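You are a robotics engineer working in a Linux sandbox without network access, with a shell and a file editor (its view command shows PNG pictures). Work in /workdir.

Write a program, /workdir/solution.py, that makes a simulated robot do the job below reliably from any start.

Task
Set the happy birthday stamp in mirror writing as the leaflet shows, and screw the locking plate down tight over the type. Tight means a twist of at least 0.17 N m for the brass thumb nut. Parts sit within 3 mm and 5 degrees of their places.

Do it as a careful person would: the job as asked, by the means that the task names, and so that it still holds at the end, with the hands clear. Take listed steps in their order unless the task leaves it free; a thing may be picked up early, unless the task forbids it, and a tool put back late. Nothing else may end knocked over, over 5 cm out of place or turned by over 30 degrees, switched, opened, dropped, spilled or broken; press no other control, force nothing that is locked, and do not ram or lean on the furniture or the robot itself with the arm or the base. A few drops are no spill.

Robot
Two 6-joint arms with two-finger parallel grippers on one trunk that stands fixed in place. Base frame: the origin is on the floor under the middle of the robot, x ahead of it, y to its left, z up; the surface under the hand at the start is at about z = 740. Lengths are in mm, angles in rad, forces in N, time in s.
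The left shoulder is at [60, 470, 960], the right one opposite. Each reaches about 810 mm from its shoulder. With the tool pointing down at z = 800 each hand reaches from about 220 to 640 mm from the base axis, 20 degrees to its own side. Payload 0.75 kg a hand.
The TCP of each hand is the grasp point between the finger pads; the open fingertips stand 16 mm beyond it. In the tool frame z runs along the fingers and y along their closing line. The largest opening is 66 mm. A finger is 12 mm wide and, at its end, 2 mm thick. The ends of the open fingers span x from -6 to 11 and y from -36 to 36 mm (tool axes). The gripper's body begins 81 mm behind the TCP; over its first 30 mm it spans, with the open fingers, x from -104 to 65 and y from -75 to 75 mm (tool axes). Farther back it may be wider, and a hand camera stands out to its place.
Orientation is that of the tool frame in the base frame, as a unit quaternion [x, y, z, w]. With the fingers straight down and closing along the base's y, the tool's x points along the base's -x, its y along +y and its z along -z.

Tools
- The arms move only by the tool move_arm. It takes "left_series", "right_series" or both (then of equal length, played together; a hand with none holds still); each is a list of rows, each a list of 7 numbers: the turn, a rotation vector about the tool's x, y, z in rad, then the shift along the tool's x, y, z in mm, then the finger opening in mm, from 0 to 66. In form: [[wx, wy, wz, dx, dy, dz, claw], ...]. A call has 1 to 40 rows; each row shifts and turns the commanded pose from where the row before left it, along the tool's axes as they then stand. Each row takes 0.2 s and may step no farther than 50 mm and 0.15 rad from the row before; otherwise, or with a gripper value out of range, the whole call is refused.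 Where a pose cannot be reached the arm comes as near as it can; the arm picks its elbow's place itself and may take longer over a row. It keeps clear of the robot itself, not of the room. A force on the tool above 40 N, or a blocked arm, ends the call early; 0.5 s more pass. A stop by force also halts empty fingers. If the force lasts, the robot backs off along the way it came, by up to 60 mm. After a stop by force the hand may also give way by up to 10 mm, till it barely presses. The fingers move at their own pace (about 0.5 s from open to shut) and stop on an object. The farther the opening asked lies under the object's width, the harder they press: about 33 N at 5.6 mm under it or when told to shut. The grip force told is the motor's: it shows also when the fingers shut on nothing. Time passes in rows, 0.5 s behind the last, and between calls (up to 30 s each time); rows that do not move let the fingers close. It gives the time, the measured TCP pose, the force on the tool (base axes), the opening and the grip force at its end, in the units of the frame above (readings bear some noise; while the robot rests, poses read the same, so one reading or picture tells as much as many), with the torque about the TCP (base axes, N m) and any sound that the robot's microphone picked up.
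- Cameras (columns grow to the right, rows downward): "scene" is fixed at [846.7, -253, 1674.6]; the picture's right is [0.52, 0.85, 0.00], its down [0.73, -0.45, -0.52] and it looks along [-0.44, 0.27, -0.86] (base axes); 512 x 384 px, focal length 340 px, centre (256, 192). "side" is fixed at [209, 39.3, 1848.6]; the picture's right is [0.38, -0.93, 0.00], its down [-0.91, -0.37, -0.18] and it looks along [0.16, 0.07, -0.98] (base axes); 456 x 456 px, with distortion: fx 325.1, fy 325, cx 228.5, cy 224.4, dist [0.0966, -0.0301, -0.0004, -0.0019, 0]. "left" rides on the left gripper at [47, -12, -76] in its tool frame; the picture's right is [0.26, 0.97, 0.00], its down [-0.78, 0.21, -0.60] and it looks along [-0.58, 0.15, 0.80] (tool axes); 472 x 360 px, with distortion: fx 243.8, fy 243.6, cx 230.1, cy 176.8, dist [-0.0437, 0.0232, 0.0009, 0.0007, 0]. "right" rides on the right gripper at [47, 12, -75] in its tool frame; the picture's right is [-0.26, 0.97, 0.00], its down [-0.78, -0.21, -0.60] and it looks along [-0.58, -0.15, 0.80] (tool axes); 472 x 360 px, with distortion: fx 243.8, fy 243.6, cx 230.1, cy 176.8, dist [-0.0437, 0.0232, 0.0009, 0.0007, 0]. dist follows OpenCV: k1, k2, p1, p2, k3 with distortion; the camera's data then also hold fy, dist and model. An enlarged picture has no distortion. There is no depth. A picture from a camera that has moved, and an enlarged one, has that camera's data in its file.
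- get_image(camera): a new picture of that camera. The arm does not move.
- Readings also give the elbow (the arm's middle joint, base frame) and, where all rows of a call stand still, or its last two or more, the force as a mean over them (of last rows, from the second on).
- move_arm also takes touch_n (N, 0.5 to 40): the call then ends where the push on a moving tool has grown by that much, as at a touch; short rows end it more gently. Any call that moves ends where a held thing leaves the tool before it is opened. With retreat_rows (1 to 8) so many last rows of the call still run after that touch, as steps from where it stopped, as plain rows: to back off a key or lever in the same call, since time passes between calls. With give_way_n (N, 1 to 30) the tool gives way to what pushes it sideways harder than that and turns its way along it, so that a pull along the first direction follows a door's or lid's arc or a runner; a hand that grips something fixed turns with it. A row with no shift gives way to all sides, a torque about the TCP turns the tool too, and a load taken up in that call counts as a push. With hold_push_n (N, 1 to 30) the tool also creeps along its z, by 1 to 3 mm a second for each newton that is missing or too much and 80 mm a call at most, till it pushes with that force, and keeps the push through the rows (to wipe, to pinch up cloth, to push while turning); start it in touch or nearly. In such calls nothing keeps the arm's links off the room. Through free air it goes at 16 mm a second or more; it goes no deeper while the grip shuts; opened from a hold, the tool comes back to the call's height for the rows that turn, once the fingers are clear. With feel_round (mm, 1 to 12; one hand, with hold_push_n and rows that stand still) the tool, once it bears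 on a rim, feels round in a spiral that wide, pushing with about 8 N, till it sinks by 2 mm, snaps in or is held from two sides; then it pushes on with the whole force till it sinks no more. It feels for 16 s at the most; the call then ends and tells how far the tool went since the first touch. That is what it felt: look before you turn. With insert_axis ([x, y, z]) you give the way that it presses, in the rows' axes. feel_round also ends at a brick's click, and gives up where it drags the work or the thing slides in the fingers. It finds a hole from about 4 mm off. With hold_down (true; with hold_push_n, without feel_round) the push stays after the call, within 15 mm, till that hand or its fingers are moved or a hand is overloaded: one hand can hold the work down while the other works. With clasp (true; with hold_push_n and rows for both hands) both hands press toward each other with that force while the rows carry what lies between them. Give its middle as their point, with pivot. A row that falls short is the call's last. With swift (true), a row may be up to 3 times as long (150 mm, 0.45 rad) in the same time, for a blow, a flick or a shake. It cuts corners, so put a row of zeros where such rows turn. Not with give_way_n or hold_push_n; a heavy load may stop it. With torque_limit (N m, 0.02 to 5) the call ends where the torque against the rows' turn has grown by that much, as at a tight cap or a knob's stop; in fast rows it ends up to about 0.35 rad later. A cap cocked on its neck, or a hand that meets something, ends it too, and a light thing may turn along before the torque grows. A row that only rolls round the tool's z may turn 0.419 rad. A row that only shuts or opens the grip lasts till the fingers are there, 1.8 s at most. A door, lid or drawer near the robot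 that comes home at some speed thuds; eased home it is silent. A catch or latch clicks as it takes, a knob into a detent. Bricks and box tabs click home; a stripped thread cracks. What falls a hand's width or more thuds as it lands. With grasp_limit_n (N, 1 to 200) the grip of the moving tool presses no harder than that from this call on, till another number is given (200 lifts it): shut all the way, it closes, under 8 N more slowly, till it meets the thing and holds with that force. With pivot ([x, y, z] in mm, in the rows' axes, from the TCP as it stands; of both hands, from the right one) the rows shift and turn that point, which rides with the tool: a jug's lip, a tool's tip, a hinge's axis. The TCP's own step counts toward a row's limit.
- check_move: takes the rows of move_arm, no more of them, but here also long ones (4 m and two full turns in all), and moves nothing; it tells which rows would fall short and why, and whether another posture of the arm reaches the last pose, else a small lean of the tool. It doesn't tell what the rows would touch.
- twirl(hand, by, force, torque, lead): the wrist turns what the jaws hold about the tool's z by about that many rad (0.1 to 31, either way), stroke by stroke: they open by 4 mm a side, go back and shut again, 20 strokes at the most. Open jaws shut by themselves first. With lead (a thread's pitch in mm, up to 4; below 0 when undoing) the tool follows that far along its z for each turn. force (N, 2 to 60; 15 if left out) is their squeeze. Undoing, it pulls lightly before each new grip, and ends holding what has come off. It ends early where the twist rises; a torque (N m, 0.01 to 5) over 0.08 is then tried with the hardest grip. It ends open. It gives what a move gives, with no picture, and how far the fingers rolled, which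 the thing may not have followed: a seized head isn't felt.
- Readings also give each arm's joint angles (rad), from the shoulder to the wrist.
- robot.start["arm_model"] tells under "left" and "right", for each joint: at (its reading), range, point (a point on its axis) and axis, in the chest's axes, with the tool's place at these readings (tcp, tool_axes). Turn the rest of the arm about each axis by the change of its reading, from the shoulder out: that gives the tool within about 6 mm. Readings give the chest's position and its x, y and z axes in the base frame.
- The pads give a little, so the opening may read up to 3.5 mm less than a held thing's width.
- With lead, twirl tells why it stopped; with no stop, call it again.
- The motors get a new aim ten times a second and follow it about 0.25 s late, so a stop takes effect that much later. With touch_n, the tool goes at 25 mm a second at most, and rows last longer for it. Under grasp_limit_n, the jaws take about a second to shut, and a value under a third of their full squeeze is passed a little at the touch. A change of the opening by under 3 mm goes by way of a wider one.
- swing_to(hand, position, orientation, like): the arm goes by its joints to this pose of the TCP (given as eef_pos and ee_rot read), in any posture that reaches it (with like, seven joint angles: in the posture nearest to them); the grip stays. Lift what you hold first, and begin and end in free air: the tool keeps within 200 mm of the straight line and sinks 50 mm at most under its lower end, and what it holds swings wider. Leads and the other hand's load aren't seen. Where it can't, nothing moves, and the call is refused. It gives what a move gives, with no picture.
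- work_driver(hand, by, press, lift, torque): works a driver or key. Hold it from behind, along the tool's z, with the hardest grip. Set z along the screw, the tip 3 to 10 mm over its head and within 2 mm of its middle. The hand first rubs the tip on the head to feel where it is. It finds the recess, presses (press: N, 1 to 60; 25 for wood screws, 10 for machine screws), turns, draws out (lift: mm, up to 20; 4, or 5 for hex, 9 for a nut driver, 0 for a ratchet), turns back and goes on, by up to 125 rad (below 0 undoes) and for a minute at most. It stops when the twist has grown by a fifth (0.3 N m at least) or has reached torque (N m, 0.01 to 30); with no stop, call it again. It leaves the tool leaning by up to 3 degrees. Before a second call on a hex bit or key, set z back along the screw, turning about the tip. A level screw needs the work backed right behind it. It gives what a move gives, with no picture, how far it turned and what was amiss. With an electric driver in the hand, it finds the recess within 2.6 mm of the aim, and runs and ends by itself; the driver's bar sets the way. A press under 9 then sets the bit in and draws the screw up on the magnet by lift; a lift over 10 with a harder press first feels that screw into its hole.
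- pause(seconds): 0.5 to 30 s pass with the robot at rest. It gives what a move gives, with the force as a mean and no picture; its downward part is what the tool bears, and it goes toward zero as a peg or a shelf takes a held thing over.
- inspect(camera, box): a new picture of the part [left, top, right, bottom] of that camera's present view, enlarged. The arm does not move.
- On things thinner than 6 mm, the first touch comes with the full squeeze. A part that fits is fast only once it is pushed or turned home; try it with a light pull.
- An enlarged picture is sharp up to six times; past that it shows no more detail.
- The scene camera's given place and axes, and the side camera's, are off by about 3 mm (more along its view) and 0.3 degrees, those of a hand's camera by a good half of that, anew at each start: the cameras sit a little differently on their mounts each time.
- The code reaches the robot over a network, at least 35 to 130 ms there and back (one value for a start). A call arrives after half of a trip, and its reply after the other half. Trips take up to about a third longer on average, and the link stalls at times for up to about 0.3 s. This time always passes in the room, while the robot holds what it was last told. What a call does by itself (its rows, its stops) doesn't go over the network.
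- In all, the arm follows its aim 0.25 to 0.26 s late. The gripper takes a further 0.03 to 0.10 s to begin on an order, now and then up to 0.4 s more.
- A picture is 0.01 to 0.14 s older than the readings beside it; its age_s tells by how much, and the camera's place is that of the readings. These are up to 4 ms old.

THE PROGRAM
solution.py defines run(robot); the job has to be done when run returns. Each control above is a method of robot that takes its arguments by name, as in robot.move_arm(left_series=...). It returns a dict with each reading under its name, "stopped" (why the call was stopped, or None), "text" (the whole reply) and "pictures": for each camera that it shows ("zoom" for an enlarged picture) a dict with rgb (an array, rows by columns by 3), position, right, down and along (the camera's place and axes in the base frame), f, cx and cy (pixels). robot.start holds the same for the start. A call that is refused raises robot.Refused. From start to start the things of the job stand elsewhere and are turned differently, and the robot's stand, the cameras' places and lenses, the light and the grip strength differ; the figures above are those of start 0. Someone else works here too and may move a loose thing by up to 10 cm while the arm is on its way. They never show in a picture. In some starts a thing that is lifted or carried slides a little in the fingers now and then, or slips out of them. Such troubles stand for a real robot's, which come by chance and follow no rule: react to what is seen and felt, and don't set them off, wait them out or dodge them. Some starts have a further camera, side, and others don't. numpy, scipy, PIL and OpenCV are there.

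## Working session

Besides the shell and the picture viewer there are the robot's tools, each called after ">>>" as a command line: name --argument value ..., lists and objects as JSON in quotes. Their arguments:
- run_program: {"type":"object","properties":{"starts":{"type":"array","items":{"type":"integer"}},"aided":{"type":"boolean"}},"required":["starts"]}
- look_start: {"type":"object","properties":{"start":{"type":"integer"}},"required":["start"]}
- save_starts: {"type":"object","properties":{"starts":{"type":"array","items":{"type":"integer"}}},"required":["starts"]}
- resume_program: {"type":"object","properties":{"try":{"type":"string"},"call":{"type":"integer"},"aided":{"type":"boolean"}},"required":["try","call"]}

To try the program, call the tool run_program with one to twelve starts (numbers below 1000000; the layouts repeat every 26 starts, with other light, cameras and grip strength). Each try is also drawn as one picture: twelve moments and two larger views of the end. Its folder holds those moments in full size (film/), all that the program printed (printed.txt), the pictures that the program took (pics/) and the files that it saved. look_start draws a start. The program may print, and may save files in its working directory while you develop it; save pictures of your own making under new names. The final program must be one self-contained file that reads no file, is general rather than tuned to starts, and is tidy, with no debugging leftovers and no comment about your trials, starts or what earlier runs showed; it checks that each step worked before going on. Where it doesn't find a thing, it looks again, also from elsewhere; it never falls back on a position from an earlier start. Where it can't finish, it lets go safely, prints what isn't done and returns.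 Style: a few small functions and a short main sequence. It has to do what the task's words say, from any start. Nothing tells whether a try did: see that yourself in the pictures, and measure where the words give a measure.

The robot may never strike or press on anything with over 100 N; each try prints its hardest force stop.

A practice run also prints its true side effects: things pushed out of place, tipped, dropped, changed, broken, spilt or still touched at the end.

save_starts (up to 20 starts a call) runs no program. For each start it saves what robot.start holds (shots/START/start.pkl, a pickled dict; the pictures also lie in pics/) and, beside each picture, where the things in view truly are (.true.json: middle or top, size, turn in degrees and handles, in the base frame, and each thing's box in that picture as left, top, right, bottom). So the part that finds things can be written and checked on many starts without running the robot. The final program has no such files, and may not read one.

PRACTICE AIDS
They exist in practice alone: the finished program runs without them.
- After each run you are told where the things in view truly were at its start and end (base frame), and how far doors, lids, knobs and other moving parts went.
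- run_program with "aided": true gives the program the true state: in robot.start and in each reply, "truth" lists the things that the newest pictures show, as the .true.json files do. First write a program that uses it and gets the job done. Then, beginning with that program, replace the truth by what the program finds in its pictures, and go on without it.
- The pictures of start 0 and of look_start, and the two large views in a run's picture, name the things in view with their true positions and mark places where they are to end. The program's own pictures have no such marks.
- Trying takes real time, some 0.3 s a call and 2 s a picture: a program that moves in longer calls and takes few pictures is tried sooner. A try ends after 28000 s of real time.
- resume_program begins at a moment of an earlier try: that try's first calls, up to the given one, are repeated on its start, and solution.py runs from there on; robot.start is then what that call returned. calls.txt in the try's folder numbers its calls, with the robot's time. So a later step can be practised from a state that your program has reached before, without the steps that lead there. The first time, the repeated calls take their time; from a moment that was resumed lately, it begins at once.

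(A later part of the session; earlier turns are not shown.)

View /workdir/v/a.png

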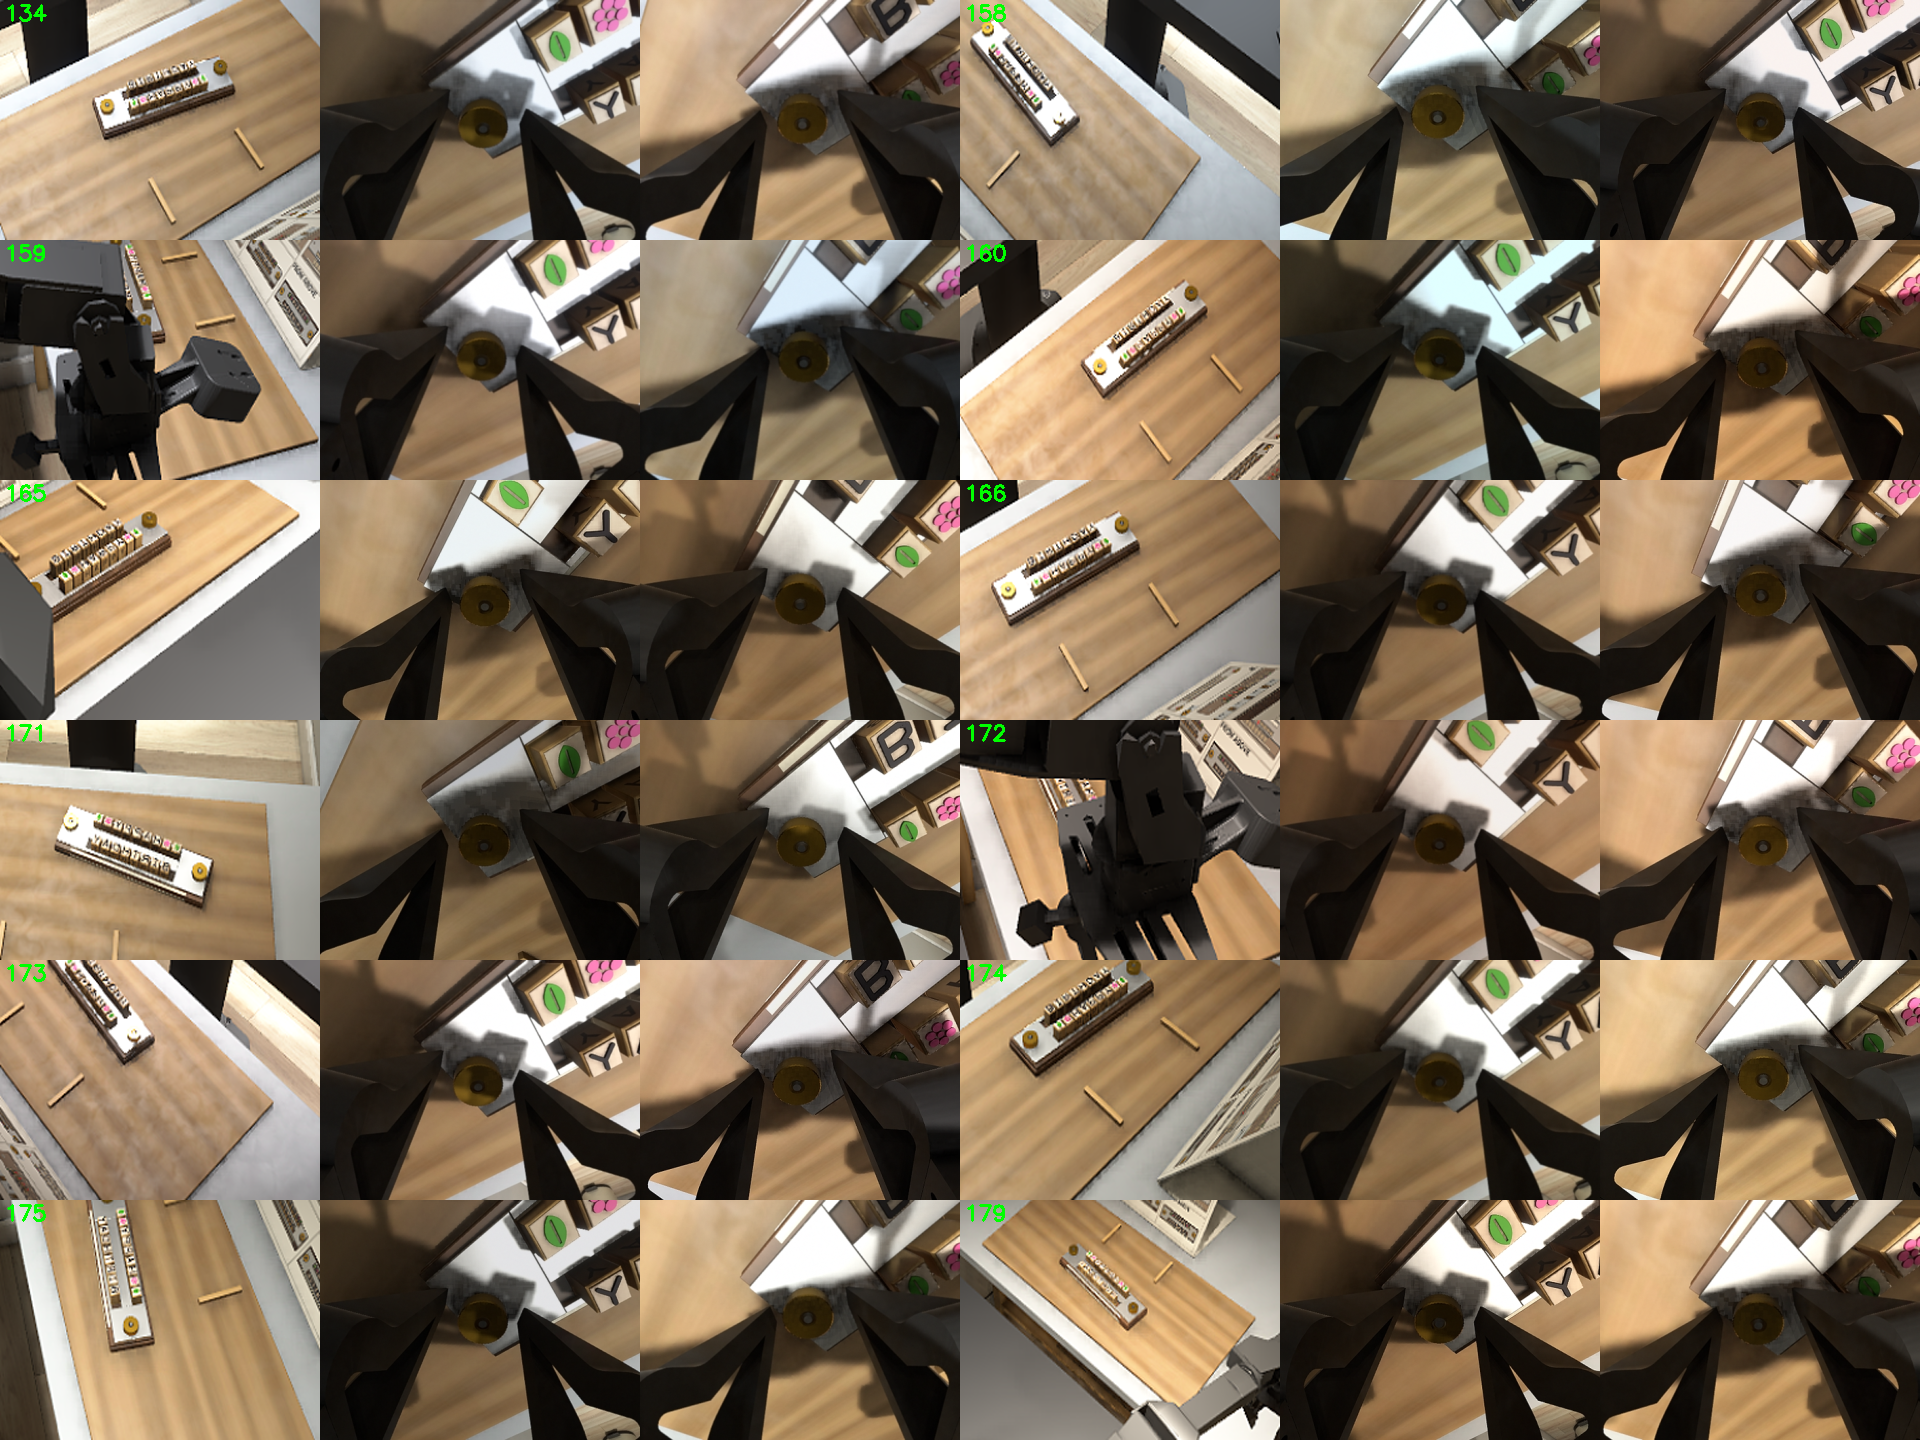

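```bash
cd /workdir && cat ends.py && ls runs/046_start158 && ls runs/046_start158/film && ls runs/046_start158/pics | tail -n 12
```

```text
import sys,glob,json,cv2,numpy as np
rows=[]
for s in sys.argv[2:]:
    r=f'runs/{sys.argv[1]}_start{s}'; im=cv2.imread(sorted(glob.glob(r+'/film/*.png'))[-1]); H,W=im.shape[:2]
    T=[cv2.resize(im[int(H*.40):int(H*.80),int(W*.36):int(W*.76)],(320,240),interpolation=cv2.INTER_CUBIC)]
    F=sorted(glob.glob(r+'/pics/*zoom.json'),key=lambda f:-int(f.split('/')[-1].split('_')[0])); p0=np.array(json.load(open(F[0]))['position'])
    other=next(f for f in F if np.linalg.norm(p0-json.load(open(f))['position'])>70)
    T+=[cv2.resize(cv2.imread(f[:-4]+'png'),(320,240),interpolation=cv2.INTER_AREA) for f in (F[0],other)]
    cv2.putText(T[0],s,(4,20),0,.7,(0,255,0),2); rows.append(np.hstack(T))
if len(rows)%2: rows.append(0*rows[0])
cv2.imwrite('v/a.png',np.vstack([np.hstack(rows[i:i+2]) for i in range(0,len(rows),2)]))
calls.txt
film
film.png
pics
printed.txt
solution.py
00_0s.png
01_72s.png
02_106s.png
03_156s.png
04_241s.png
05_299s.png
06_432s.png
07_544s.png
08_748s.png
09_1041s.png
10_1159s.png
11_1294s.png
669_zoom.json
669_zoom.png
676_zoom.json
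676_zoom.png
683_zoom.json
683_zoom.png
690_zoom.json
690_zoom.png
697_zoom.json
697_zoom.png
704_zoom.json
704_zoom.png
```

View /workdir/runs/046_start159/film.png

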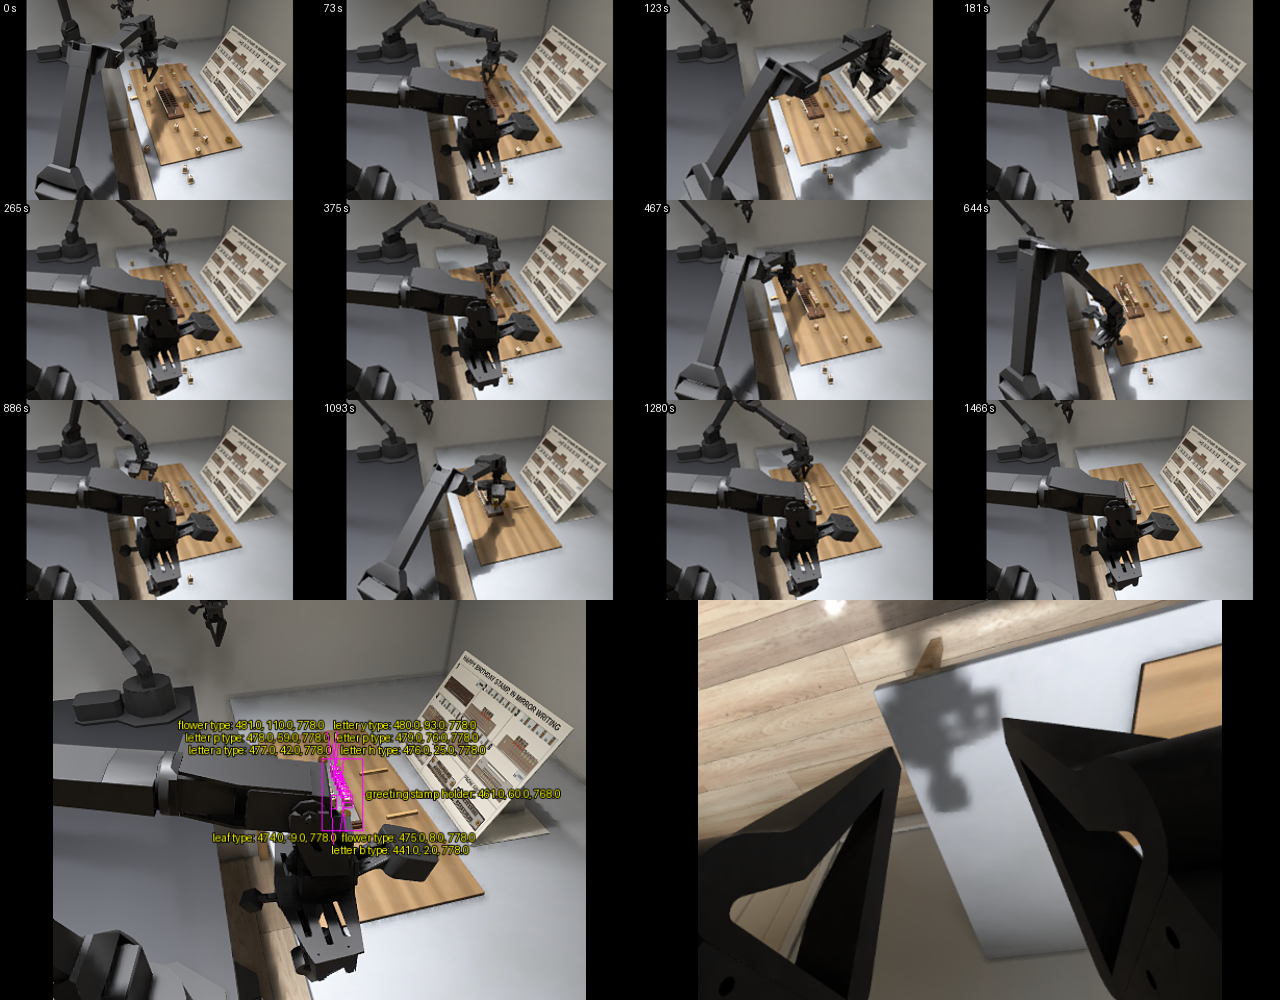

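View /workdir/runs/046_start172/film.png

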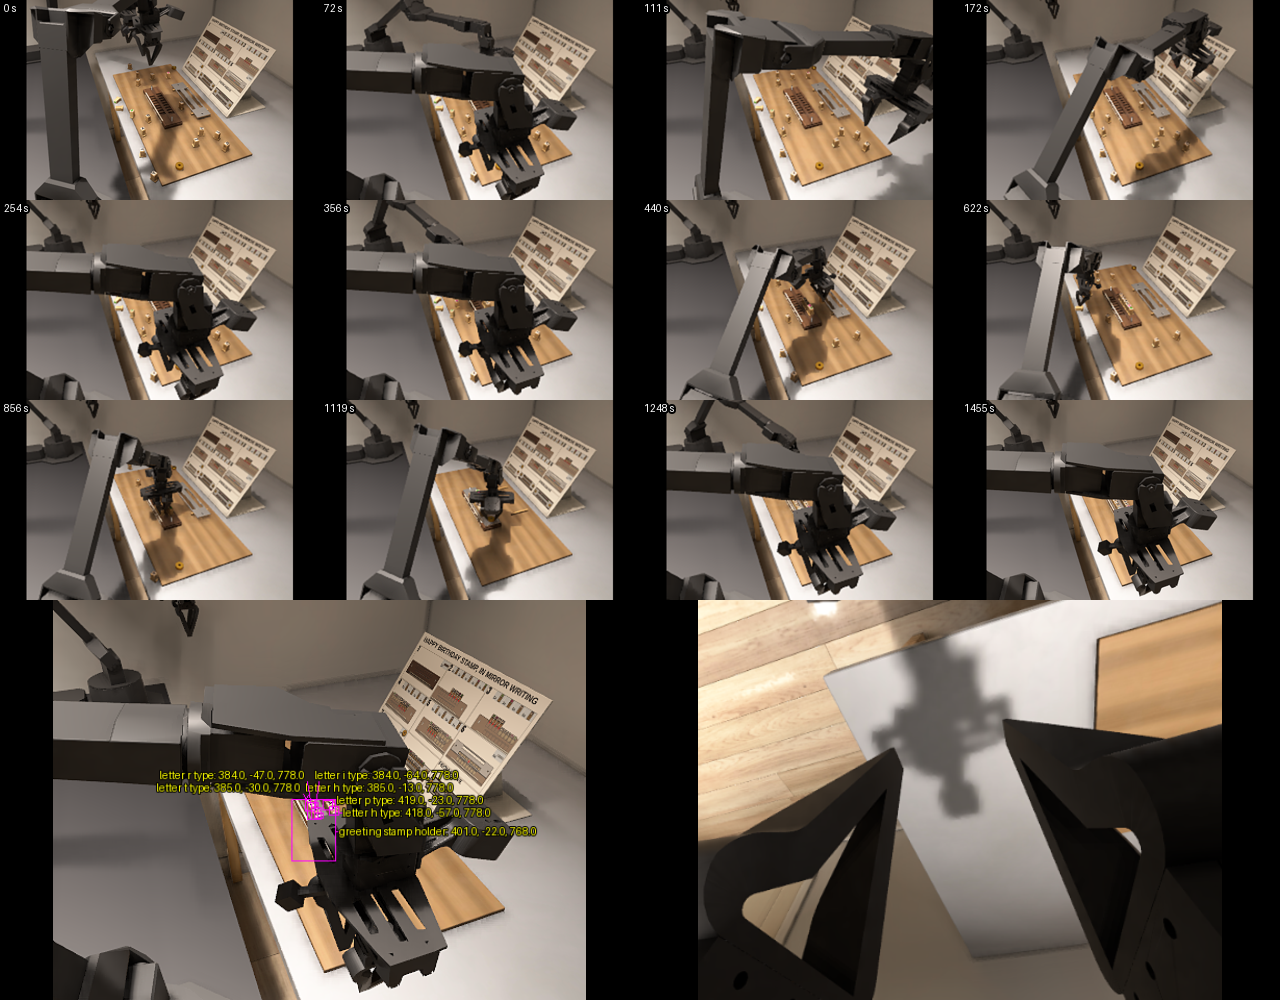

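```bash
cd /workdir && for s in 134 158 159 160 165 166 171 172 173 174 175 179; do echo "== $s: $(wc -l < runs/046_start$s/calls.txt) calls; $(wc -l < runs/046_start$s/printed.txt) printed; thud: $(grep -ci thud runs/046_start$s/calls.txt)"; done; tail -n 12 runs/046_start159/calls.txt | cut -c1-260
```

```text
== 134: 846 calls; 1 printed; thud: 0
== 158: 664 calls; 1 printed; thud: 0
== 159: 762 calls; 1 printed; thud: 0
== 160: 751 calls; 1 printed; thud: 0
== 165: 679 calls; 1 printed; thud: 0
== 166: 679 calls; 1 printed; thud: 0
== 171: 735 calls; 1 printed; thud: 0
== 172: 675 calls; 1 printed; thud: 0
== 173: 781 calls; 1 printed; thud: 0
== 174: 747 calls; 1 printed; thud: 0
== 175: 675 calls; 1 printed; thud: 0
== 179: 771 calls; 1 printed; thud: 0
751 1444.5 s inspect
752 1446.8 s move_arm
753 1448.0 s move_arm
754 1449.7 s move_arm
755 1450.4 s swing_to
756 1451.2 s swing_to
757 1452.3 s move_arm
758 1453.5 s move_arm
759 1455.2 s move_arm
760 1457.0 s move_arm
761 1461.4 s move_arm
762 1465.9 s move_arm
```

```bash
cd /workdir && python - <<'E'
import glob,re,collections
R=[tuple(map(int,re.match(r'runs/(\d+)_start(\d+)',r).groups())) for r in glob.glob('runs/*_start*') if re.match(r'runs/(\d+)_start(\d+)',r)]
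print(sorted({s for _,s in R}))
L=collections.defaultdict(list)
for b,s in sorted(R): L[s%26].append((b,s))
for k in range(26): print(k,L[k][-3:])
E
df -h /workdir | tail -1
```

```text
[0, 1, 2, 3, 4, 5, 6, 7, 8, 9, 10, 11, 12, 13, 14, 15, 16, 17, 18, 19, 20, 21, 22, 23, 24, 25, 26, 27, 29, 30, 32, 33, 34, 36, 37, 38, 39, 41, 42, 43, 44, 45, 52, 55, 61, 62, 68, 69, 78, 104, 131, 134, 135, 136, 137, 138, 140, 141, 142, 143, 144, 151, 158, 159, 160, 165, 166, 171, 172, 173, 174, 175, 179]
0 [(29, 0), (30, 0), (41, 104)]
1 [(39, 27), (40, 27), (44, 131)]
2 [(42, 2), (43, 2), (46, 158)]
3 [(41, 55), (42, 55), (46, 159)]
4 [(44, 134), (46, 134), (46, 160)]
5 [(35, 5), (39, 5), (44, 135)]
6 [(32, 6), (40, 32), (44, 136)]
7 [(35, 7), (40, 33), (44, 137)]
8 [(35, 8), (40, 34), (44, 138)]
9 [(35, 9), (41, 61), (46, 165)]
10 [(40, 62), (44, 140), (46, 166)]
11 [(35, 11), (39, 37), (44, 141)]
12 [(31, 12), (39, 38), (44, 142)]
13 [(39, 39), (40, 39), (44, 143)]
14 [(38, 14), (39, 14), (44, 144)]
15 [(39, 41), (40, 41), (46, 171)]
16 [(35, 16), (41, 68), (46, 172)]
17 [(42, 69), (43, 69), (46, 173)]
18 [(39, 44), (40, 18), (46, 174)]
19 [(30, 19), (40, 45), (46, 175)]
20 [(41, 20)]
21 [(41, 21), (44, 151)]
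22 [(41, 22), (42, 22), (43, 22)]
23 [(41, 23), (46, 179)]
24 [(41, 24)]
25 [(41, 25), (42, 25), (43, 25)]
/dev/vda        252G  4.6G   77G   6% /
```

>>> run_program --starts '[140,208,228,230,232,233,209,213,215,219,221,222]'

```text
start 140: the program ran to its end; ended at 1371 s after 691 calls; force stops 0; side effects: none; picture: runs/047_start140/film.png
truly, at the start (base frame, mm): greeting stamp holder middle [460.0, -15.0, 768.0], turned -90.0 degrees; leaf type middle [554.0, 358.0, 757.0], turned 5.0 degrees; flower type middle [602.0, 175.0, 766.0], turned -86.0 degrees; letter h type middle [629.0, 278.0, 766.0], turned -125.0 degrees; letter a type middle [470.0, 155.0, 766.0], turned -32.0 degrees; letter p type middle [434.0, -225.0, 766.0], turned 56.0 degrees; letter p type middle [564.0, 196.0, 766.0], turned -105.0 degrees; letter y type middle [359.0, -71.0, 766.0], turned -29.0 degrees; flower type middle [342.0, 359.0, 749.0], turned 178.0 degrees; leaf type middle [321.0, 375.0, 757.0], turned -120.0 degrees; letter b type middle [351.0, -121.0, 766.0], turned -88.0 degrees; letter i type middle [392.0, 71.0, 766.0], turned -10.0 degrees; letter r type middle [642.0, 204.0, 766.0], turned 3.0 degrees; letter t type middle [368.0, -387.0, 747.0], turned -29.0 degrees; letter h type middle [628.0, -208.0, 766.0], turned 16.0 degrees; letter d type middle [447.0, 368.0, 757.0], turned 148.0 degrees
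truly, at the end (base frame, mm): greeting stamp holder middle [440.0, -16.0, 768.0], turned -92.0 degrees; leaf type middle [460.0, 51.0, 778.0], turned -92.0 degrees; flower type middle [456.0, -67.0, 778.0], turned 88.0 degrees; letter h type middle [424.0, -7.0, 778.0], turned 88.0 degrees; letter a type middle [425.0, 27.0, 778.0], turned -92.0 degrees; letter p type middle [457.0, -17.0, 778.0], turned -92.0 degrees; letter p type middle [458.0, 0.0, 778.0], turned -92.0 degrees; letter y type middle [459.0, 17.0, 778.0], turned -92.0 degrees; flower type middle [459.0, 34.0, 778.0], turned -92.0 degrees; leaf type middle [455.0, -84.0, 778.0], turned 88.0 degrees; letter b type middle [422.0, -75.0, 778.0], turned -92.0 degrees; letter i type middle [422.0, -58.0, 778.0], turned 88.0 degrees; letter r type middle [423.0, -41.0, 778.0], turned -92.0 degrees; letter t type middle [423.0, -24.0, 778.0], turned -92.0 degrees; letter h type middle [456.0, -51.0, 778.0], turned 88.0 degrees; letter d type middle [424.0, 10.0, 778.0], turned -92.0 degrees
The types are set, the plate is on and both nuts are tight.

start 208: the program ran to its end; ended at 1313 s after 653 calls; force stops 0; side effects: none; picture: runs/047_start208/film.png
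truly, at the start (base frame, mm): greeting stamp holder middle [410.0, -15.0, 768.0], turned -90.0 degrees; leaf type middle [345.0, 86.0, 766.0], turned -137.0 degrees; flower type middle [418.0, 324.0, 766.0], turned 56.0 degrees; letter h type middle [508.0, 321.0, 766.0], turned 2.0 degrees; letter a type middle [450.0, 377.0, 757.0], turned 92.0 degrees; letter p type middle [286.0, -76.0, 766.0], turned 42.0 degrees; letter p type middle [339.0, -137.0, 766.0], turned 25.0 degrees; letter y type middle [323.0, -293.0, 766.0], turned -84.0 degrees; flower type middle [400.0, 162.0, 766.0], turned 42.0 degrees; leaf type middle [628.0, 224.0, 755.0], turned -82.0 degrees; letter b type middle [504.0, -262.0, 766.0], turned 144.0 degrees; letter i type middle [481.0, -119.0, 766.0], turned -117.0 degrees; letter r type middle [250.0, 247.0, 757.0], turned 103.0 degrees; letter t type middle [497.0, 137.0, 766.0], turned 172.0 degrees; letter h type middle [281.0, -127.0, 766.0], turned 63.0 degrees; letter d type middle [284.0, 67.0, 766.0], turned 171.0 degrees
truly, at the end (base frame, mm): greeting stamp holder middle [391.0, -21.0, 768.0], turned -90.0 degrees; leaf type middle [408.0, -89.0, 778.0], turned -90.0 degrees; flower type middle [408.0, 30.0, 778.0], turned -90.0 degrees; letter h type middle [374.0, -12.0, 778.0], turned -90.0 degrees; letter a type middle [374.0, 22.0, 778.0], turned -90.0 degrees; letter p type middle [408.0, -4.0, 778.0], turned -90.0 degrees; letter p type middle [408.0, -21.0, 778.0], turned -90.0 degrees; letter y type middle [408.0, 13.0, 778.0], turned -90.0 degrees; flower type middle [408.0, -72.0, 778.0], turned -90.0 degrees; leaf type middle [408.0, 47.0, 778.0], turned 90.0 degrees; letter b type middle [374.0,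 -80.0, 778.0], turned -90.0 degrees; letter i type middle [374.0, -64.0, 778.0], turned 90.0 degrees; letter r type middle [374.0, -46.0, 778.0], turned -90.0 degrees; letter t type middle [374.0, -29.0, 778.0], turned -90.0 degrees; letter h type middle [408.0, -55.0, 778.0], turned -90.0 degrees; letter d type middle [374.0, 4.0, 778.0], turned -90.0 degrees
The types are set, the plate is on and both nuts are tight.

start 228: the program ran to its end; ended at 1332 s after 682 calls; force stops 0; side effects: none; picture: runs/047_start228/film.png
truly, at the start (base frame, mm): greeting stamp holder middle [383.0, 7.0, 768.0], turned -119.0 degrees; leaf type middle [591.0, 239.0, 766.0], turned -176.0 degrees; flower type middle [472.0, 179.0, 766.0], turned 168.0 degrees; letter h type middle [350.0, 169.0, 766.0], turned 123.0 degrees; letter a type middle [308.0, 228.0, 757.0], turned -176.0 degrees; letter p type middle [500.0, 1.0, 766.0], turned -170.0 degrees; letter p type middle [585.0, 279.0, 766.0], turned 93.0 degrees; letter y type middle [303.0, -215.0, 747.0], turned -28.0 degrees; flower type middle [603.0, 346.0, 766.0], turned 147.0 degrees; leaf type middle [528.0, 207.0, 766.0], turned 102.0 degrees; letter b type middle [520.0, -272.0, 766.0], turned -5.0 degrees; letter i type middle [559.0, -227.0, 766.0], turned -124.0 degrees; letter r type middle [452.0, 317.0, 766.0], turned 126.0 degrees; letter t type middle [316.0, -305.0, 757.0], turned 141.0 degrees; letter h type middle [483.0, -272.0, 766.0], turned 173.0 degrees; letter d type middle [456.0, 220.0, 766.0], turned -179.0 degrees
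truly, at the end (base frame, mm): greeting stamp holder middle [363.0, 20.0, 768.0], turned -111.0 degrees; leaf type middle [403.0, 77.0, 778.0], turned -111.0 degrees; flower type middle [361.0, -34.0, 778.0], turned 69.0 degrees; letter h type middle [350.0, 34.0, 778.0], turned 69.0 degrees; letter a type middle [362.0, 66.0, 778.0], turned -111.0 degrees; letter p type middle [385.0, 30.0, 778.0], turned -111.0 degrees; letter p type middle [379.0, 14.0, 778.0], turned -111.0 degrees; letter y type middle [368.0, 82.0, 778.0], turned -111.0 degrees; flower type middle [397.0, 61.0, 778.0], turned 69.0 degrees; leaf type middle [355.0, -50.0, 778.0], turned -111.0 degrees; letter b type middle [326.0, -30.0, 778.0], turned -111.0 degrees; letter i type middle [332.0, -14.0, 778.0], turned 69.0 degrees; letter r type middle [338.0, 2.0, 778.0], turned -111.0 degrees; letter t type middle [344.0, 18.0, 778.0], turned -111.0 degrees; letter h type middle [367.0, -18.0, 778.0], turned -111.0 degrees; letter d type middle [356.0, 50.0, 778.0], turned -111.0 degrees
The types are set, the plate is on and both nuts are tight.

start 230: the program ran to its end; ended at 1413 s after 599 calls; force stops 0; side effects: none; picture: runs/047_start230/film.png
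truly, at the start (base frame, mm): greeting stamp holder middle [410.0, 19.0, 768.0], turned 68.0 degrees; leaf type middle [581.0, 260.0, 766.0], turned 76.0 degrees; flower type middle [462.0, 369.0, 766.0], turned -172.0 degrees; letter h type middle [301.0, 66.0, 757.0], turned 47.0 degrees; letter a type middle [558.0, 295.0, 766.0], turned 93.0 degrees; letter p type middle [297.0, 106.0, 757.0], turned 162.0 degrees; letter p type middle [606.0, 315.0, 766.0], turned -130.0 degrees; letter y type middle [606.0, -212.0, 766.0], turned -12.0 degrees; flower type middle [383.0, 410.0, 757.0], turned -173.0 degrees; leaf type middle [354.0, 181.0, 766.0], turned 138.0 degrees; letter b type middle [529.0, -52.0, 766.0], turned -127.0 degrees; letter i type middle [340.0, -166.0, 766.0], turned 145.0 degrees; letter r type middle [380.0, 364.0, 766.0], turned 63.0 degrees; letter t type middle [368.0, -368.0, 757.0], turned 169.0 degrees; letter h type middle [510.0, -213.0, 766.0], turned 121.0 degrees; letter d type middle [386.0, 458.0, 757.0], turned -34.0 degrees
truly, at the end (base frame, mm): greeting stamp holder middle [403.0, 23.0, 768.0], turned 67.0 degrees; leaf type middle [361.0, -33.0, 778.0], turned 67.0 degrees; flower type middle [368.0, -17.0, 778.0], turned -113.0 degrees; letter h type middle [402.0, 61.0, 778.0], turned -114.0 degrees; letter a type middle [395.0, 45.0, 778.0], turned 67.0 degrees; letter p type middle [388.0, 30.0, 778.0], turned 66.0 degrees; letter p type middle [381.0, 14.0, 778.0], turned 67.0 degrees; letter y type middle [375.0, -1.0, 778.0], turned 67.0 degrees; flower type middle [408.0, 76.0, 778.0], turned 66.0 degrees; leaf type middle [415.0, 92.0, 778.0], turned 67.0 degrees; letter b type middle [443.0, 71.0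, 778.0], turned 66.0 degrees; letter i type middle [436.0, 56.0, 778.0], turned 67.0 degrees; letter r type middle [429.0, 39.0, 778.0], turned 66.0 degrees; letter t type middle [423.0, 24.0, 778.0], turned 66.0 degrees; letter h type middle [415.0, 9.0, 778.0], turned -113.0 degrees; letter d type middle [409.0, -7.0, 778.0], turned 67.0 degrees
Held up: the plate could not be taken
Held up: the plate could not be taken
Not done: 1 plate not in place, 2 nuts not in place, nuts not sure to be tight

start 232: the program ran to its end; ended at 1236 s after 628 calls; force stops 0; side effects: none; picture: runs/047_start232/film.png
truly, at the start (base frame, mm): greeting stamp holder middle [410.0, -15.0, 768.0], turned -90.0 degrees; leaf type middle [436.0, 250.0, 766.0], turned -69.0 degrees; flower type middle [314.0, 396.0, 757.0], turned 25.0 degrees; letter h type middle [287.0, 33.0, 766.0], turned -39.0 degrees; letter a type middle [349.0, 219.0, 766.0], turned -141.0 degrees; letter p type middle [485.0, -172.0, 766.0], turned -87.0 degrees; letter p type middle [477.0, 268.0, 766.0], turned 116.0 degrees; letter y type middle [320.0, -116.0, 766.0], turned 65.0 degrees; flower type middle [290.0, -67.0, 766.0], turned -156.0 degrees; leaf type middle [476.0, -29.0, 766.0], turned 163.0 degrees; letter b type middle [359.0, -352.0, 756.0], turned 4.0 degrees; letter i type middle [570.0, -221.0, 766.0], turned 46.0 degrees; letter r type middle [333.0, 355.0, 757.0], turned 73.0 degrees; letter t type middle [376.0, -234.0, 766.0], turned -11.0 degrees; letter h type middle [318.0, -157.0, 766.0], turned -140.0 degrees; letter d type middle [288.0, -15.0, 766.0], turned -7.0 degrees
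truly, at the end (base frame, mm): greeting stamp holder middle [406.0, -21.0, 768.0], turned -91.0 degrees; leaf type middle [424.0, 46.0, 778.0], turned 89.0 degrees; flower type middle [424.0, 29.0, 778.0], turned 89.0 degrees; letter h type middle [389.0, -13.0, 778.0], turned 89.0 degrees; letter a type middle [390.0, 21.0, 778.0], turned -91.0 degrees; letter p type middle [423.0, -5.0, 778.0], turned -91.0 degrees; letter y type middle [424.0, 12.0, 778.0], turned -91.0 degrees; flower type middle [422.0, -72.0, 778.0], turned 89.0 degrees; leaf type middle [422.0, -89.0, 778.0], turned -91.0 degrees; letter b type middle [388.0, -80.0, 778.0], turned -91.0 degrees; letter r type middle [389.0, -47.0, 778.0], turned -91.0 degrees; letter t type middle [389.0, -30.0, 778.0], turned -91.0 degrees; letter h type middle [423.0, -56.0, 778.0], turned 89.0 degrees; letter d type middle [389.0, 4.0, 778.0], turned -91.0 degrees; letter a type middle [423.0, -39.0, 778.0], turned -91.0 degrees; letter y type middle [390.0, 38.0, 778.0], turned -91.0 degrees
The types are set, the plate is on and both nuts are tight.

start 233: the program ran to its end; ended at 1352 s after 696 calls; force stops 0; side effects: none; picture: runs/047_start233/film.png
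truly, at the start (base frame, mm): greeting stamp holder middle [460.0, 35.0, 768.0], turned -90.0 degrees; leaf type middle [355.0, -9.0, 766.0], turned 56.0 degrees; flower type middle [583.0, 327.0, 766.0], turned -88.0 degrees; letter h type middle [359.0, 462.0, 757.0], turned 21.0 degrees; letter a type middle [526.0, 116.0, 766.0], turned -34.0 degrees; letter p type middle [476.0, -344.0, 757.0], turned 34.0 degrees; letter p type middle [341.0, 316.0, 766.0], turned -126.0 degrees; letter y type middle [508.0, -248.0, 766.0], turned -175.0 degrees; flower type middle [304.0, 108.0, 747.0], turned -144.0 degrees; leaf type middle [374.0, 264.0, 766.0], turned -7.0 degrees; letter b type middle [447.0, -396.0, 757.0], turned -11.0 degrees; letter i type middle [308.0, -105.0, 757.0], turned 166.0 degrees; letter r type middle [430.0, 364.0, 766.0], turned -67.0 degrees; letter t type middle [551.0, -280.0, 766.0], turned 93.0 degrees; letter h type middle [478.0, -196.0, 766.0], turned 27.0 degrees; letter d type middle [493.0, 387.0, 757.0], turned -84.0 degrees
truly, at the end (base frame, mm): greeting stamp holder middle [465.0, 31.0, 768.0], turned -95.0 degrees; leaf type middle [476.0, -38.0, 778.0], turned 85.0 degrees; flower type middle [477.0, -21.0, 778.0], turned -95.0 degrees; letter h type middle [479.0, -4.0, 778.0], turned 85.0 degrees; letter a type middle [481.0, 13.0, 778.0], turned -95.0 degrees; letter p type middle [484.0, 46.0, 778.0], turned -95.0 degrees; letter p type middle [482.0, 30.0, 778.0], turned -96.0 degrees; letter y type middle [454.0, 92.0, 778.0], turned -95.0 degrees; flower type middle [487.0, 80.0, 778.0], turned 85.0 degrees; leaf type middle [488.0, 97.0, 778.0], turned 85.0 degrees; letter b type middle [443.0, -26.0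, 778.0], turned -95.0 degrees; letter i type middle [444.0, -9.0, 778.0], turned 85.0 degrees; letter r type middle [446.0, 7.0, 778.0], turned -96.0 degrees; letter t type middle [448.0, 24.0, 778.0], turned -95.0 degrees; letter h type middle [449.0, 41.0, 778.0], turned -95.0 degrees; letter d type middle [451.0, 58.0, 778.0], turned -95.0 degrees
The types are set, the plate is on and both nuts are tight.

start 209: the program ran to its end; ended at 1346 s after 708 calls; force stops 0; side effects: none; picture: runs/047_start209/film.png
truly, at the start (base frame, mm): greeting stamp holder middle [510.0, 35.0, 768.0], turned -90.0 degrees; leaf type middle [623.0, 234.0, 766.0], turned 100.0 degrees; flower type middle [640.0, 299.0, 766.0], turned -125.0 degrees; letter h type middle [581.0, 172.0, 766.0], turned -47.0 degrees; letter a type middle [520.0, 199.0, 766.0], turned 73.0 degrees; letter p type middle [422.0, 117.0, 766.0], turned 57.0 degrees; letter p type middle [356.0, 136.0, 757.0], turned -178.0 degrees; letter y type middle [421.0, 78.0, 766.0], turned -133.0 degrees; flower type middle [587.0, 275.0, 766.0], turned -27.0 degrees; leaf type middle [583.0, -27.0, 766.0], turned 102.0 degrees; letter b type middle [611.0, -349.0, 757.0], turned 178.0 degrees; letter i type middle [639.0, -238.0, 766.0], turned -131.0 degrees; letter r type middle [458.0, 436.0, 757.0], turned -43.0 degrees; letter t type middle [400.0, -232.0, 766.0], turned -40.0 degrees; letter h type middle [429.0, -114.0, 766.0], turned 119.0 degrees; letter d type middle [725.0, 298.0, 747.0], turned 38.0 degrees
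truly, at the end (base frame, mm): greeting stamp holder middle [495.0, 23.0, 768.0], turned -96.0 degrees; leaf type middle [519.0, 89.0, 778.0], turned 84.0 degrees; flower type middle [517.0, 72.0, 778.0], turned 84.0 degrees; letter h type middle [508.0, -12.0, 778.0], turned -96.0 degrees; letter a type middle [510.0, 5.0, 778.0], turned -96.0 degrees; letter p type middle [514.0, 38.0, 778.0], turned -96.0 degrees; letter p type middle [512.0, 21.0, 778.0], turned -96.0 degrees; letter y type middle [515.0, 55.0, 778.0], turned -96.0 degrees; flower type middle [507.0, -29.0, 778.0], turned -96.0 degrees; leaf type middle [505.0, -46.0, 778.0], turned 84.0 degrees; letter b type middle [472.0, -34.0, 778.0], turned -96.0 degrees; letter i type middle [474.0, -17.0, 778.0], turned -96.0 degrees; letter r type middle [476.0, 0.0, 778.0], turned -96.0 degrees; letter t type middle [477.0, 17.0, 778.0], turned -96.0 degrees; letter h type middle [479.0, 33.0, 778.0], turned 84.0 degrees; letter d type middle [480.0, 50.0, 778.0], turned -96.0 degrees
The types are set, the plate is on and both nuts are tight.

start 213: the program ran to its end; ended at 1448 s after 736 calls; force stops 0; side effects: none; picture: runs/047_start213/film.png
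truly, at the start (base frame, mm): greeting stamp holder middle [410.0, -15.0, 768.0], turned -90.0 degrees; leaf type middle [484.0, -43.0, 766.0], turned 109.0 degrees; flower type middle [472.0, 88.0, 766.0], turned 35.0 degrees; letter h type middle [507.0, 328.0, 756.0], turned 90.0 degrees; letter a type middle [591.0, 156.0, 766.0], turned -140.0 degrees; letter p type middle [486.0, -98.0, 766.0], turned 36.0 degrees; letter p type middle [331.0, 213.0, 766.0], turned -25.0 degrees; letter y type middle [293.0, -117.0, 766.0], turned 88.0 degrees; flower type middle [333.0, -140.0, 766.0], turned -64.0 degrees; leaf type middle [255.0, 237.0, 749.0], turned 105.0 degrees; letter b type middle [583.0, -186.0, 766.0], turned 90.0 degrees; letter i type middle [273.0, -402.0, 757.0], turned 160.0 degrees; letter r type middle [405.0, 375.0, 757.0], turned -175.0 degrees; letter t type middle [469.0, -341.0, 766.0], turned 115.0 degrees; letter h type middle [545.0, -282.0, 766.0], turned 48.0 degrees; letter d type middle [384.0, 353.0, 747.0], turned -71.0 degrees
truly, at the end (base frame, mm): greeting stamp holder middle [400.0, -12.0, 768.0], turned -95.0 degrees; leaf type middle [412.0, -81.0, 778.0], turned 86.0 degrees; flower type middle [421.0, 38.0, 778.0], turned -95.0 degrees; letter h type middle [384.0, -2.0, 778.0], turned 85.0 degrees; letter a type middle [387.0, 32.0, 778.0], turned -95.0 degrees; letter p type middle [417.0, -13.0, 778.0], turned -94.0 degrees; letter p type middle [419.0, 4.0, 778.0], turned -95.0 degrees; letter y type middle [420.0, 21.0, 778.0], turned -95.0 degrees; flower type middle [413.0, -64.0, 778.0], turned 86.0 degrees; leaf type middle [423.0, 54.0, 778.0], turned -95.0 degrees; letter b type middle [379.0,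 -70.0, 778.0], turned -94.0 degrees; letter i type middle [380.0, -53.0, 778.0], turned 85.0 degrees; letter r type middle [381.0, -36.0, 778.0], turned -95.0 degrees; letter t type middle [383.0, -19.0, 778.0], turned -95.0 degrees; letter h type middle [415.0, -47.0, 778.0], turned -95.0 degrees; letter d type middle [385.0, 15.0, 778.0], turned -95.0 degrees
The types are set, the plate is on and both nuts are tight.

start 215: the program ran to its end; ended at 1572 s after 769 calls; force stops 0; side effects: none; picture: runs/047_start215/film.png
truly, at the start (base frame, mm): greeting stamp holder middle [397.0, -36.0, 768.0], turned -101.0 degrees; leaf type middle [423.0, 270.0, 766.0], turned -135.0 degrees; flower type middle [458.0, 196.0, 766.0], turned -76.0 degrees; letter h type middle [317.0, 210.0, 757.0], turned -175.0 degrees; letter a type middle [329.0, 362.0, 757.0], turned -133.0 degrees; letter p type middle [548.0, -194.0, 766.0], turned -5.0 degrees; letter p type middle [436.0, 355.0, 747.0], turned -174.0 degrees; letter y type middle [527.0, 7.0, 766.0], turned -95.0 degrees; flower type middle [300.0, 81.0, 757.0], turned 43.0 degrees; leaf type middle [601.0, 223.0, 766.0], turned -50.0 degrees; letter b type middle [449.0, -341.0, 766.0], turned -23.0 degrees; letter i type middle [452.0, -232.0, 766.0], turned 127.0 degrees; letter r type middle [591.0, 286.0, 766.0], turned -21.0 degrees; letter t type middle [515.0, -142.0, 766.0], turned -178.0 degrees; letter h type middle [504.0, -390.0, 757.0], turned 12.0 degrees; letter d type middle [684.0, 259.0, 747.0], turned 51.0 degrees
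truly, at the end (base frame, mm): greeting stamp holder middle [379.0, -50.0, 768.0], turned -102.0 degrees; leaf type middle [382.0, -120.0, 778.0], turned 78.0 degrees; flower type middle [407.0, -4.0, 778.0], turned -102.0 degrees; letter h type middle [364.0, -38.0, 778.0], turned 78.0 degrees; letter a type middle [371.0, -5.0, 778.0], turned -102.0 degrees; letter p type middle [399.0, -37.0, 778.0], turned -102.0 degrees; letter p type middle [396.0, -54.0, 778.0], turned -102.0 degrees; letter y type middle [375.0, 12.0, 778.0], turned -102.0 degrees; flower type middle [386.0, -104.0, 778.0], turned 78.0 degrees; leaf type middle [410.0, 13.0, 778.0], turned -102.0 degrees; letter b type middle [351.0, -105.0, 778.0], turned -102.0 degrees; letter i type middle [354.0, -88.0, 778.0], turned -102.0 degrees; letter r type middle [358.0, -71.0, 778.0], turned -102.0 degrees; letter t type middle [361.0, -55.0, 778.0], turned -102.0 degrees; letter h type middle [389.0, -87.0, 778.0], turned 78.0 degrees; letter d type middle [368.0, -22.0, 778.0], turned -102.0 degrees
The types are set, the plate is on and both nuts are tight.

start 219: the program ran to its end; ended at 1562 s after 740 calls; force stops 0; side effects: none; picture: runs/047_start219/film.png
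truly, at the start (base frame, mm): greeting stamp holder middle [445.0, 13.0, 768.0], turned -90.0 degrees; leaf type middle [332.0, 225.0, 766.0], turned -23.0 degrees; flower type middle [551.0, 328.0, 766.0], turned -29.0 degrees; letter h type middle [501.0, 263.0, 766.0], turned 172.0 degrees; letter a type middle [432.0, 213.0, 766.0], turned -45.0 degrees; letter p type middle [542.0, -141.0, 766.0], turned -114.0 degrees; letter p type middle [344.0, 338.0, 766.0], turned -146.0 degrees; letter y type middle [397.0, -297.0, 766.0], turned 122.0 degrees; flower type middle [321.0, 60.0, 766.0], turned 71.0 degrees; leaf type middle [373.0, 93.0, 766.0], turned -135.0 degrees; letter b type middle [511.0, -279.0, 766.0], turned 97.0 degrees; letter i type middle [329.0, -91.0, 766.0], turned -96.0 degrees; letter r type middle [507.0, 114.0, 766.0], turned 156.0 degrees; letter t type middle [627.0, 46.0, 766.0], turned 3.0 degrees; letter h type middle [321.0, -161.0, 766.0], turned 36.0 degrees; letter d type middle [658.0, 313.0, 749.0], turned -82.0 degrees
truly, at the end (base frame, mm): greeting stamp holder middle [434.0, 17.0, 768.0], turned -92.0 degrees; leaf type middle [454.0, 85.0, 778.0], turned -92.0 degrees; flower type middle [453.0, 67.0, 778.0], turned -92.0 degrees; letter h type middle [417.0, 26.0, 778.0], turned 88.0 degrees; letter a type middle [418.0, 60.0, 778.0], turned -92.0 degrees; letter p type middle [451.0, 34.0, 778.0], turned -92.0 degrees; letter p type middle [451.0, 16.0, 778.0], turned -92.0 degrees; letter y type middle [419.0, 77.0, 778.0], turned -92.0 degrees; flower type middle [449.0, -34.0, 778.0], turned 88.0 degrees; leaf type middle [449.0, -51.0, 778.0], turned -92.0 degrees; letter b type middle [415.0, -41.0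, 778.0], turned -92.0 degrees; letter i type middle [416.0, -25.0, 778.0], turned 88.0 degrees; letter r type middle [416.0, -8.0, 778.0], turned -92.0 degrees; letter t type middle [417.0, 9.0, 778.0], turned -92.0 degrees; letter h type middle [450.0, -17.0, 778.0], turned 88.0 degrees; letter d type middle [418.0, 43.0, 778.0], turned -92.0 degrees
The types are set, the plate is on and both nuts are tight.

start 221: the program ran to its end; ended at 1391 s after 730 calls; force stops 0; side effects: none; picture: runs/047_start221/film.png
truly, at the start (base frame, mm): greeting stamp holder middle [460.0, -15.0, 768.0], turned -90.0 degrees; leaf type middle [384.0, -97.0, 766.0], turned 160.0 degrees; flower type middle [558.0, 372.0, 757.0], turned -68.0 degrees; letter h type middle [333.0, 155.0, 766.0], turned -162.0 degrees; letter a type middle [635.0, 138.0, 766.0], turned -169.0 degrees; letter p type middle [318.0, -351.0, 757.0], turned -149.0 degrees; letter p type middle [640.0, 203.0, 766.0], turned 49.0 degrees; letter y type middle [309.0, 23.0, 757.0], turned 3.0 degrees; flower type middle [454.0, 184.0, 766.0], turned 38.0 degrees; leaf type middle [573.0, 267.0, 766.0], turned 0.0 degrees; letter b type middle [541.0, -210.0, 766.0], turned 145.0 degrees; letter i type middle [340.0, -172.0, 766.0], turned 106.0 degrees; letter r type middle [500.0, 210.0, 766.0], turned -22.0 degrees; letter t type middle [358.0, -57.0, 766.0], turned 119.0 degrees; letter h type middle [305.0, -130.0, 757.0], turned 84.0 degrees; letter d type middle [586.0, 317.0, 766.0], turned 103.0 degrees
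truly, at the end (base frame, mm): greeting stamp holder middle [454.0, -27.0, 768.0], turned -92.0 degrees; leaf type middle [469.0, -95.0, 778.0], turned -92.0 degrees; flower type middle [473.0, 23.0, 778.0], turned -92.0 degrees; letter h type middle [438.0, -18.0, 778.0], turned -92.0 degrees; letter a type middle [439.0, 16.0, 778.0], turned -92.0 degrees; letter p type middle [472.0, -27.0, 778.0], turned -92.0 degrees; letter p type middle [472.0, -11.0, 778.0], turned -92.0 degrees; letter y type middle [473.0, 6.0, 778.0], turned -92.0 degrees; flower type middle [470.0, -78.0, 778.0], turned 88.0 degrees; leaf type middle [474.0, 40.0, 778.0], turned -92.0 degrees; letter b type middle [436.0, -86.0, 778.0], turned -92.0 degrees; letter i type middle [436.0, -69.0, 778.0], turned -92.0 degrees; letter r type middle [437.0, -52.0, 778.0], turned -92.0 degrees; letter t type middle [437.0, -35.0, 778.0], turned -92.0 degrees; letter h type middle [471.0, -61.0, 778.0], turned -92.0 degrees; letter d type middle [438.0, -1.0, 778.0], turned -92.0 degrees
The types are set, the plate is on and both nuts are tight.

start 222: the program ran to its end; ended at 1645 s after 910 calls; force stops 0; side effects: none; picture: runs/047_start222/film.png
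truly, at the start (base frame, mm): greeting stamp holder middle [460.0, -15.0, 768.0], turned -90.0 degrees; leaf type middle [382.0, -55.0, 766.0], turned 94.0 degrees; flower type middle [374.0, 7.0, 766.0], turned 90.0 degrees; letter h type middle [611.0, 277.0, 766.0], turned -177.0 degrees; letter a type middle [358.0, 244.0, 766.0], turned -60.0 degrees; letter p type middle [375.0, -108.0, 766.0], turned 62.0 degrees; letter p type middle [444.0, 295.0, 766.0], turned 159.0 degrees; letter y type middle [493.0, -226.0, 766.0], turned 106.0 degrees; flower type middle [531.0, 396.0, 757.0], turned -81.0 degrees; leaf type middle [396.0, 394.0, 757.0], turned -91.0 degrees; letter b type middle [596.0, -275.0, 766.0], turned -155.0 degrees; letter i type middle [394.0, -387.0, 749.0], turned -22.0 degrees; letter r type middle [342.0, 158.0, 766.0], turned -47.0 degrees; letter t type middle [414.0, -402.0, 757.0], turned 114.0 degrees; letter h type middle [499.0, -307.0, 766.0], turned 168.0 degrees; letter d type middle [594.0, 336.0, 757.0], turned 92.0 degrees
truly, at the end (base frame, mm): greeting stamp holder middle [427.0, -28.0, 768.0], turned -99.0 degrees; leaf type middle [433.0, -98.0, 778.0], turned -99.0 degrees; flower type middle [436.0, -81.0, 778.0], turned 81.0 degrees; letter h type middle [412.0, -17.0, 778.0], turned 81.0 degrees; letter a type middle [418.0, 16.0, 778.0], turned -99.0 degrees; letter p type middle [444.0, -31.0, 778.0], turned -99.0 degrees; letter p type middle [447.0, -14.0, 778.0], turned -99.0 degrees; letter y type middle [450.0, 3.0, 778.0], turned -100.0 degrees; flower type middle [452.0, 19.0, 778.0], turned -99.0 degrees; leaf type middle [455.0, 36.0, 778.0], turned -100.0 degrees; letter b type middle [401.0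, -84.0, 778.0], turned -99.0 degrees; letter i type middle [404.0, -67.0, 778.0], turned -99.0 degrees; letter r type middle [407.0, -50.0, 778.0], turned -99.0 degrees; letter t type middle [409.0, -34.0, 778.0], turned -99.0 degrees; letter h type middle [439.0, -64.0, 778.0], turned -99.0 degrees; letter d type middle [415.0, -1.0, 778.0], turned -99.0 degrees
The types are set, the plate is on and both nuts are tight.
```

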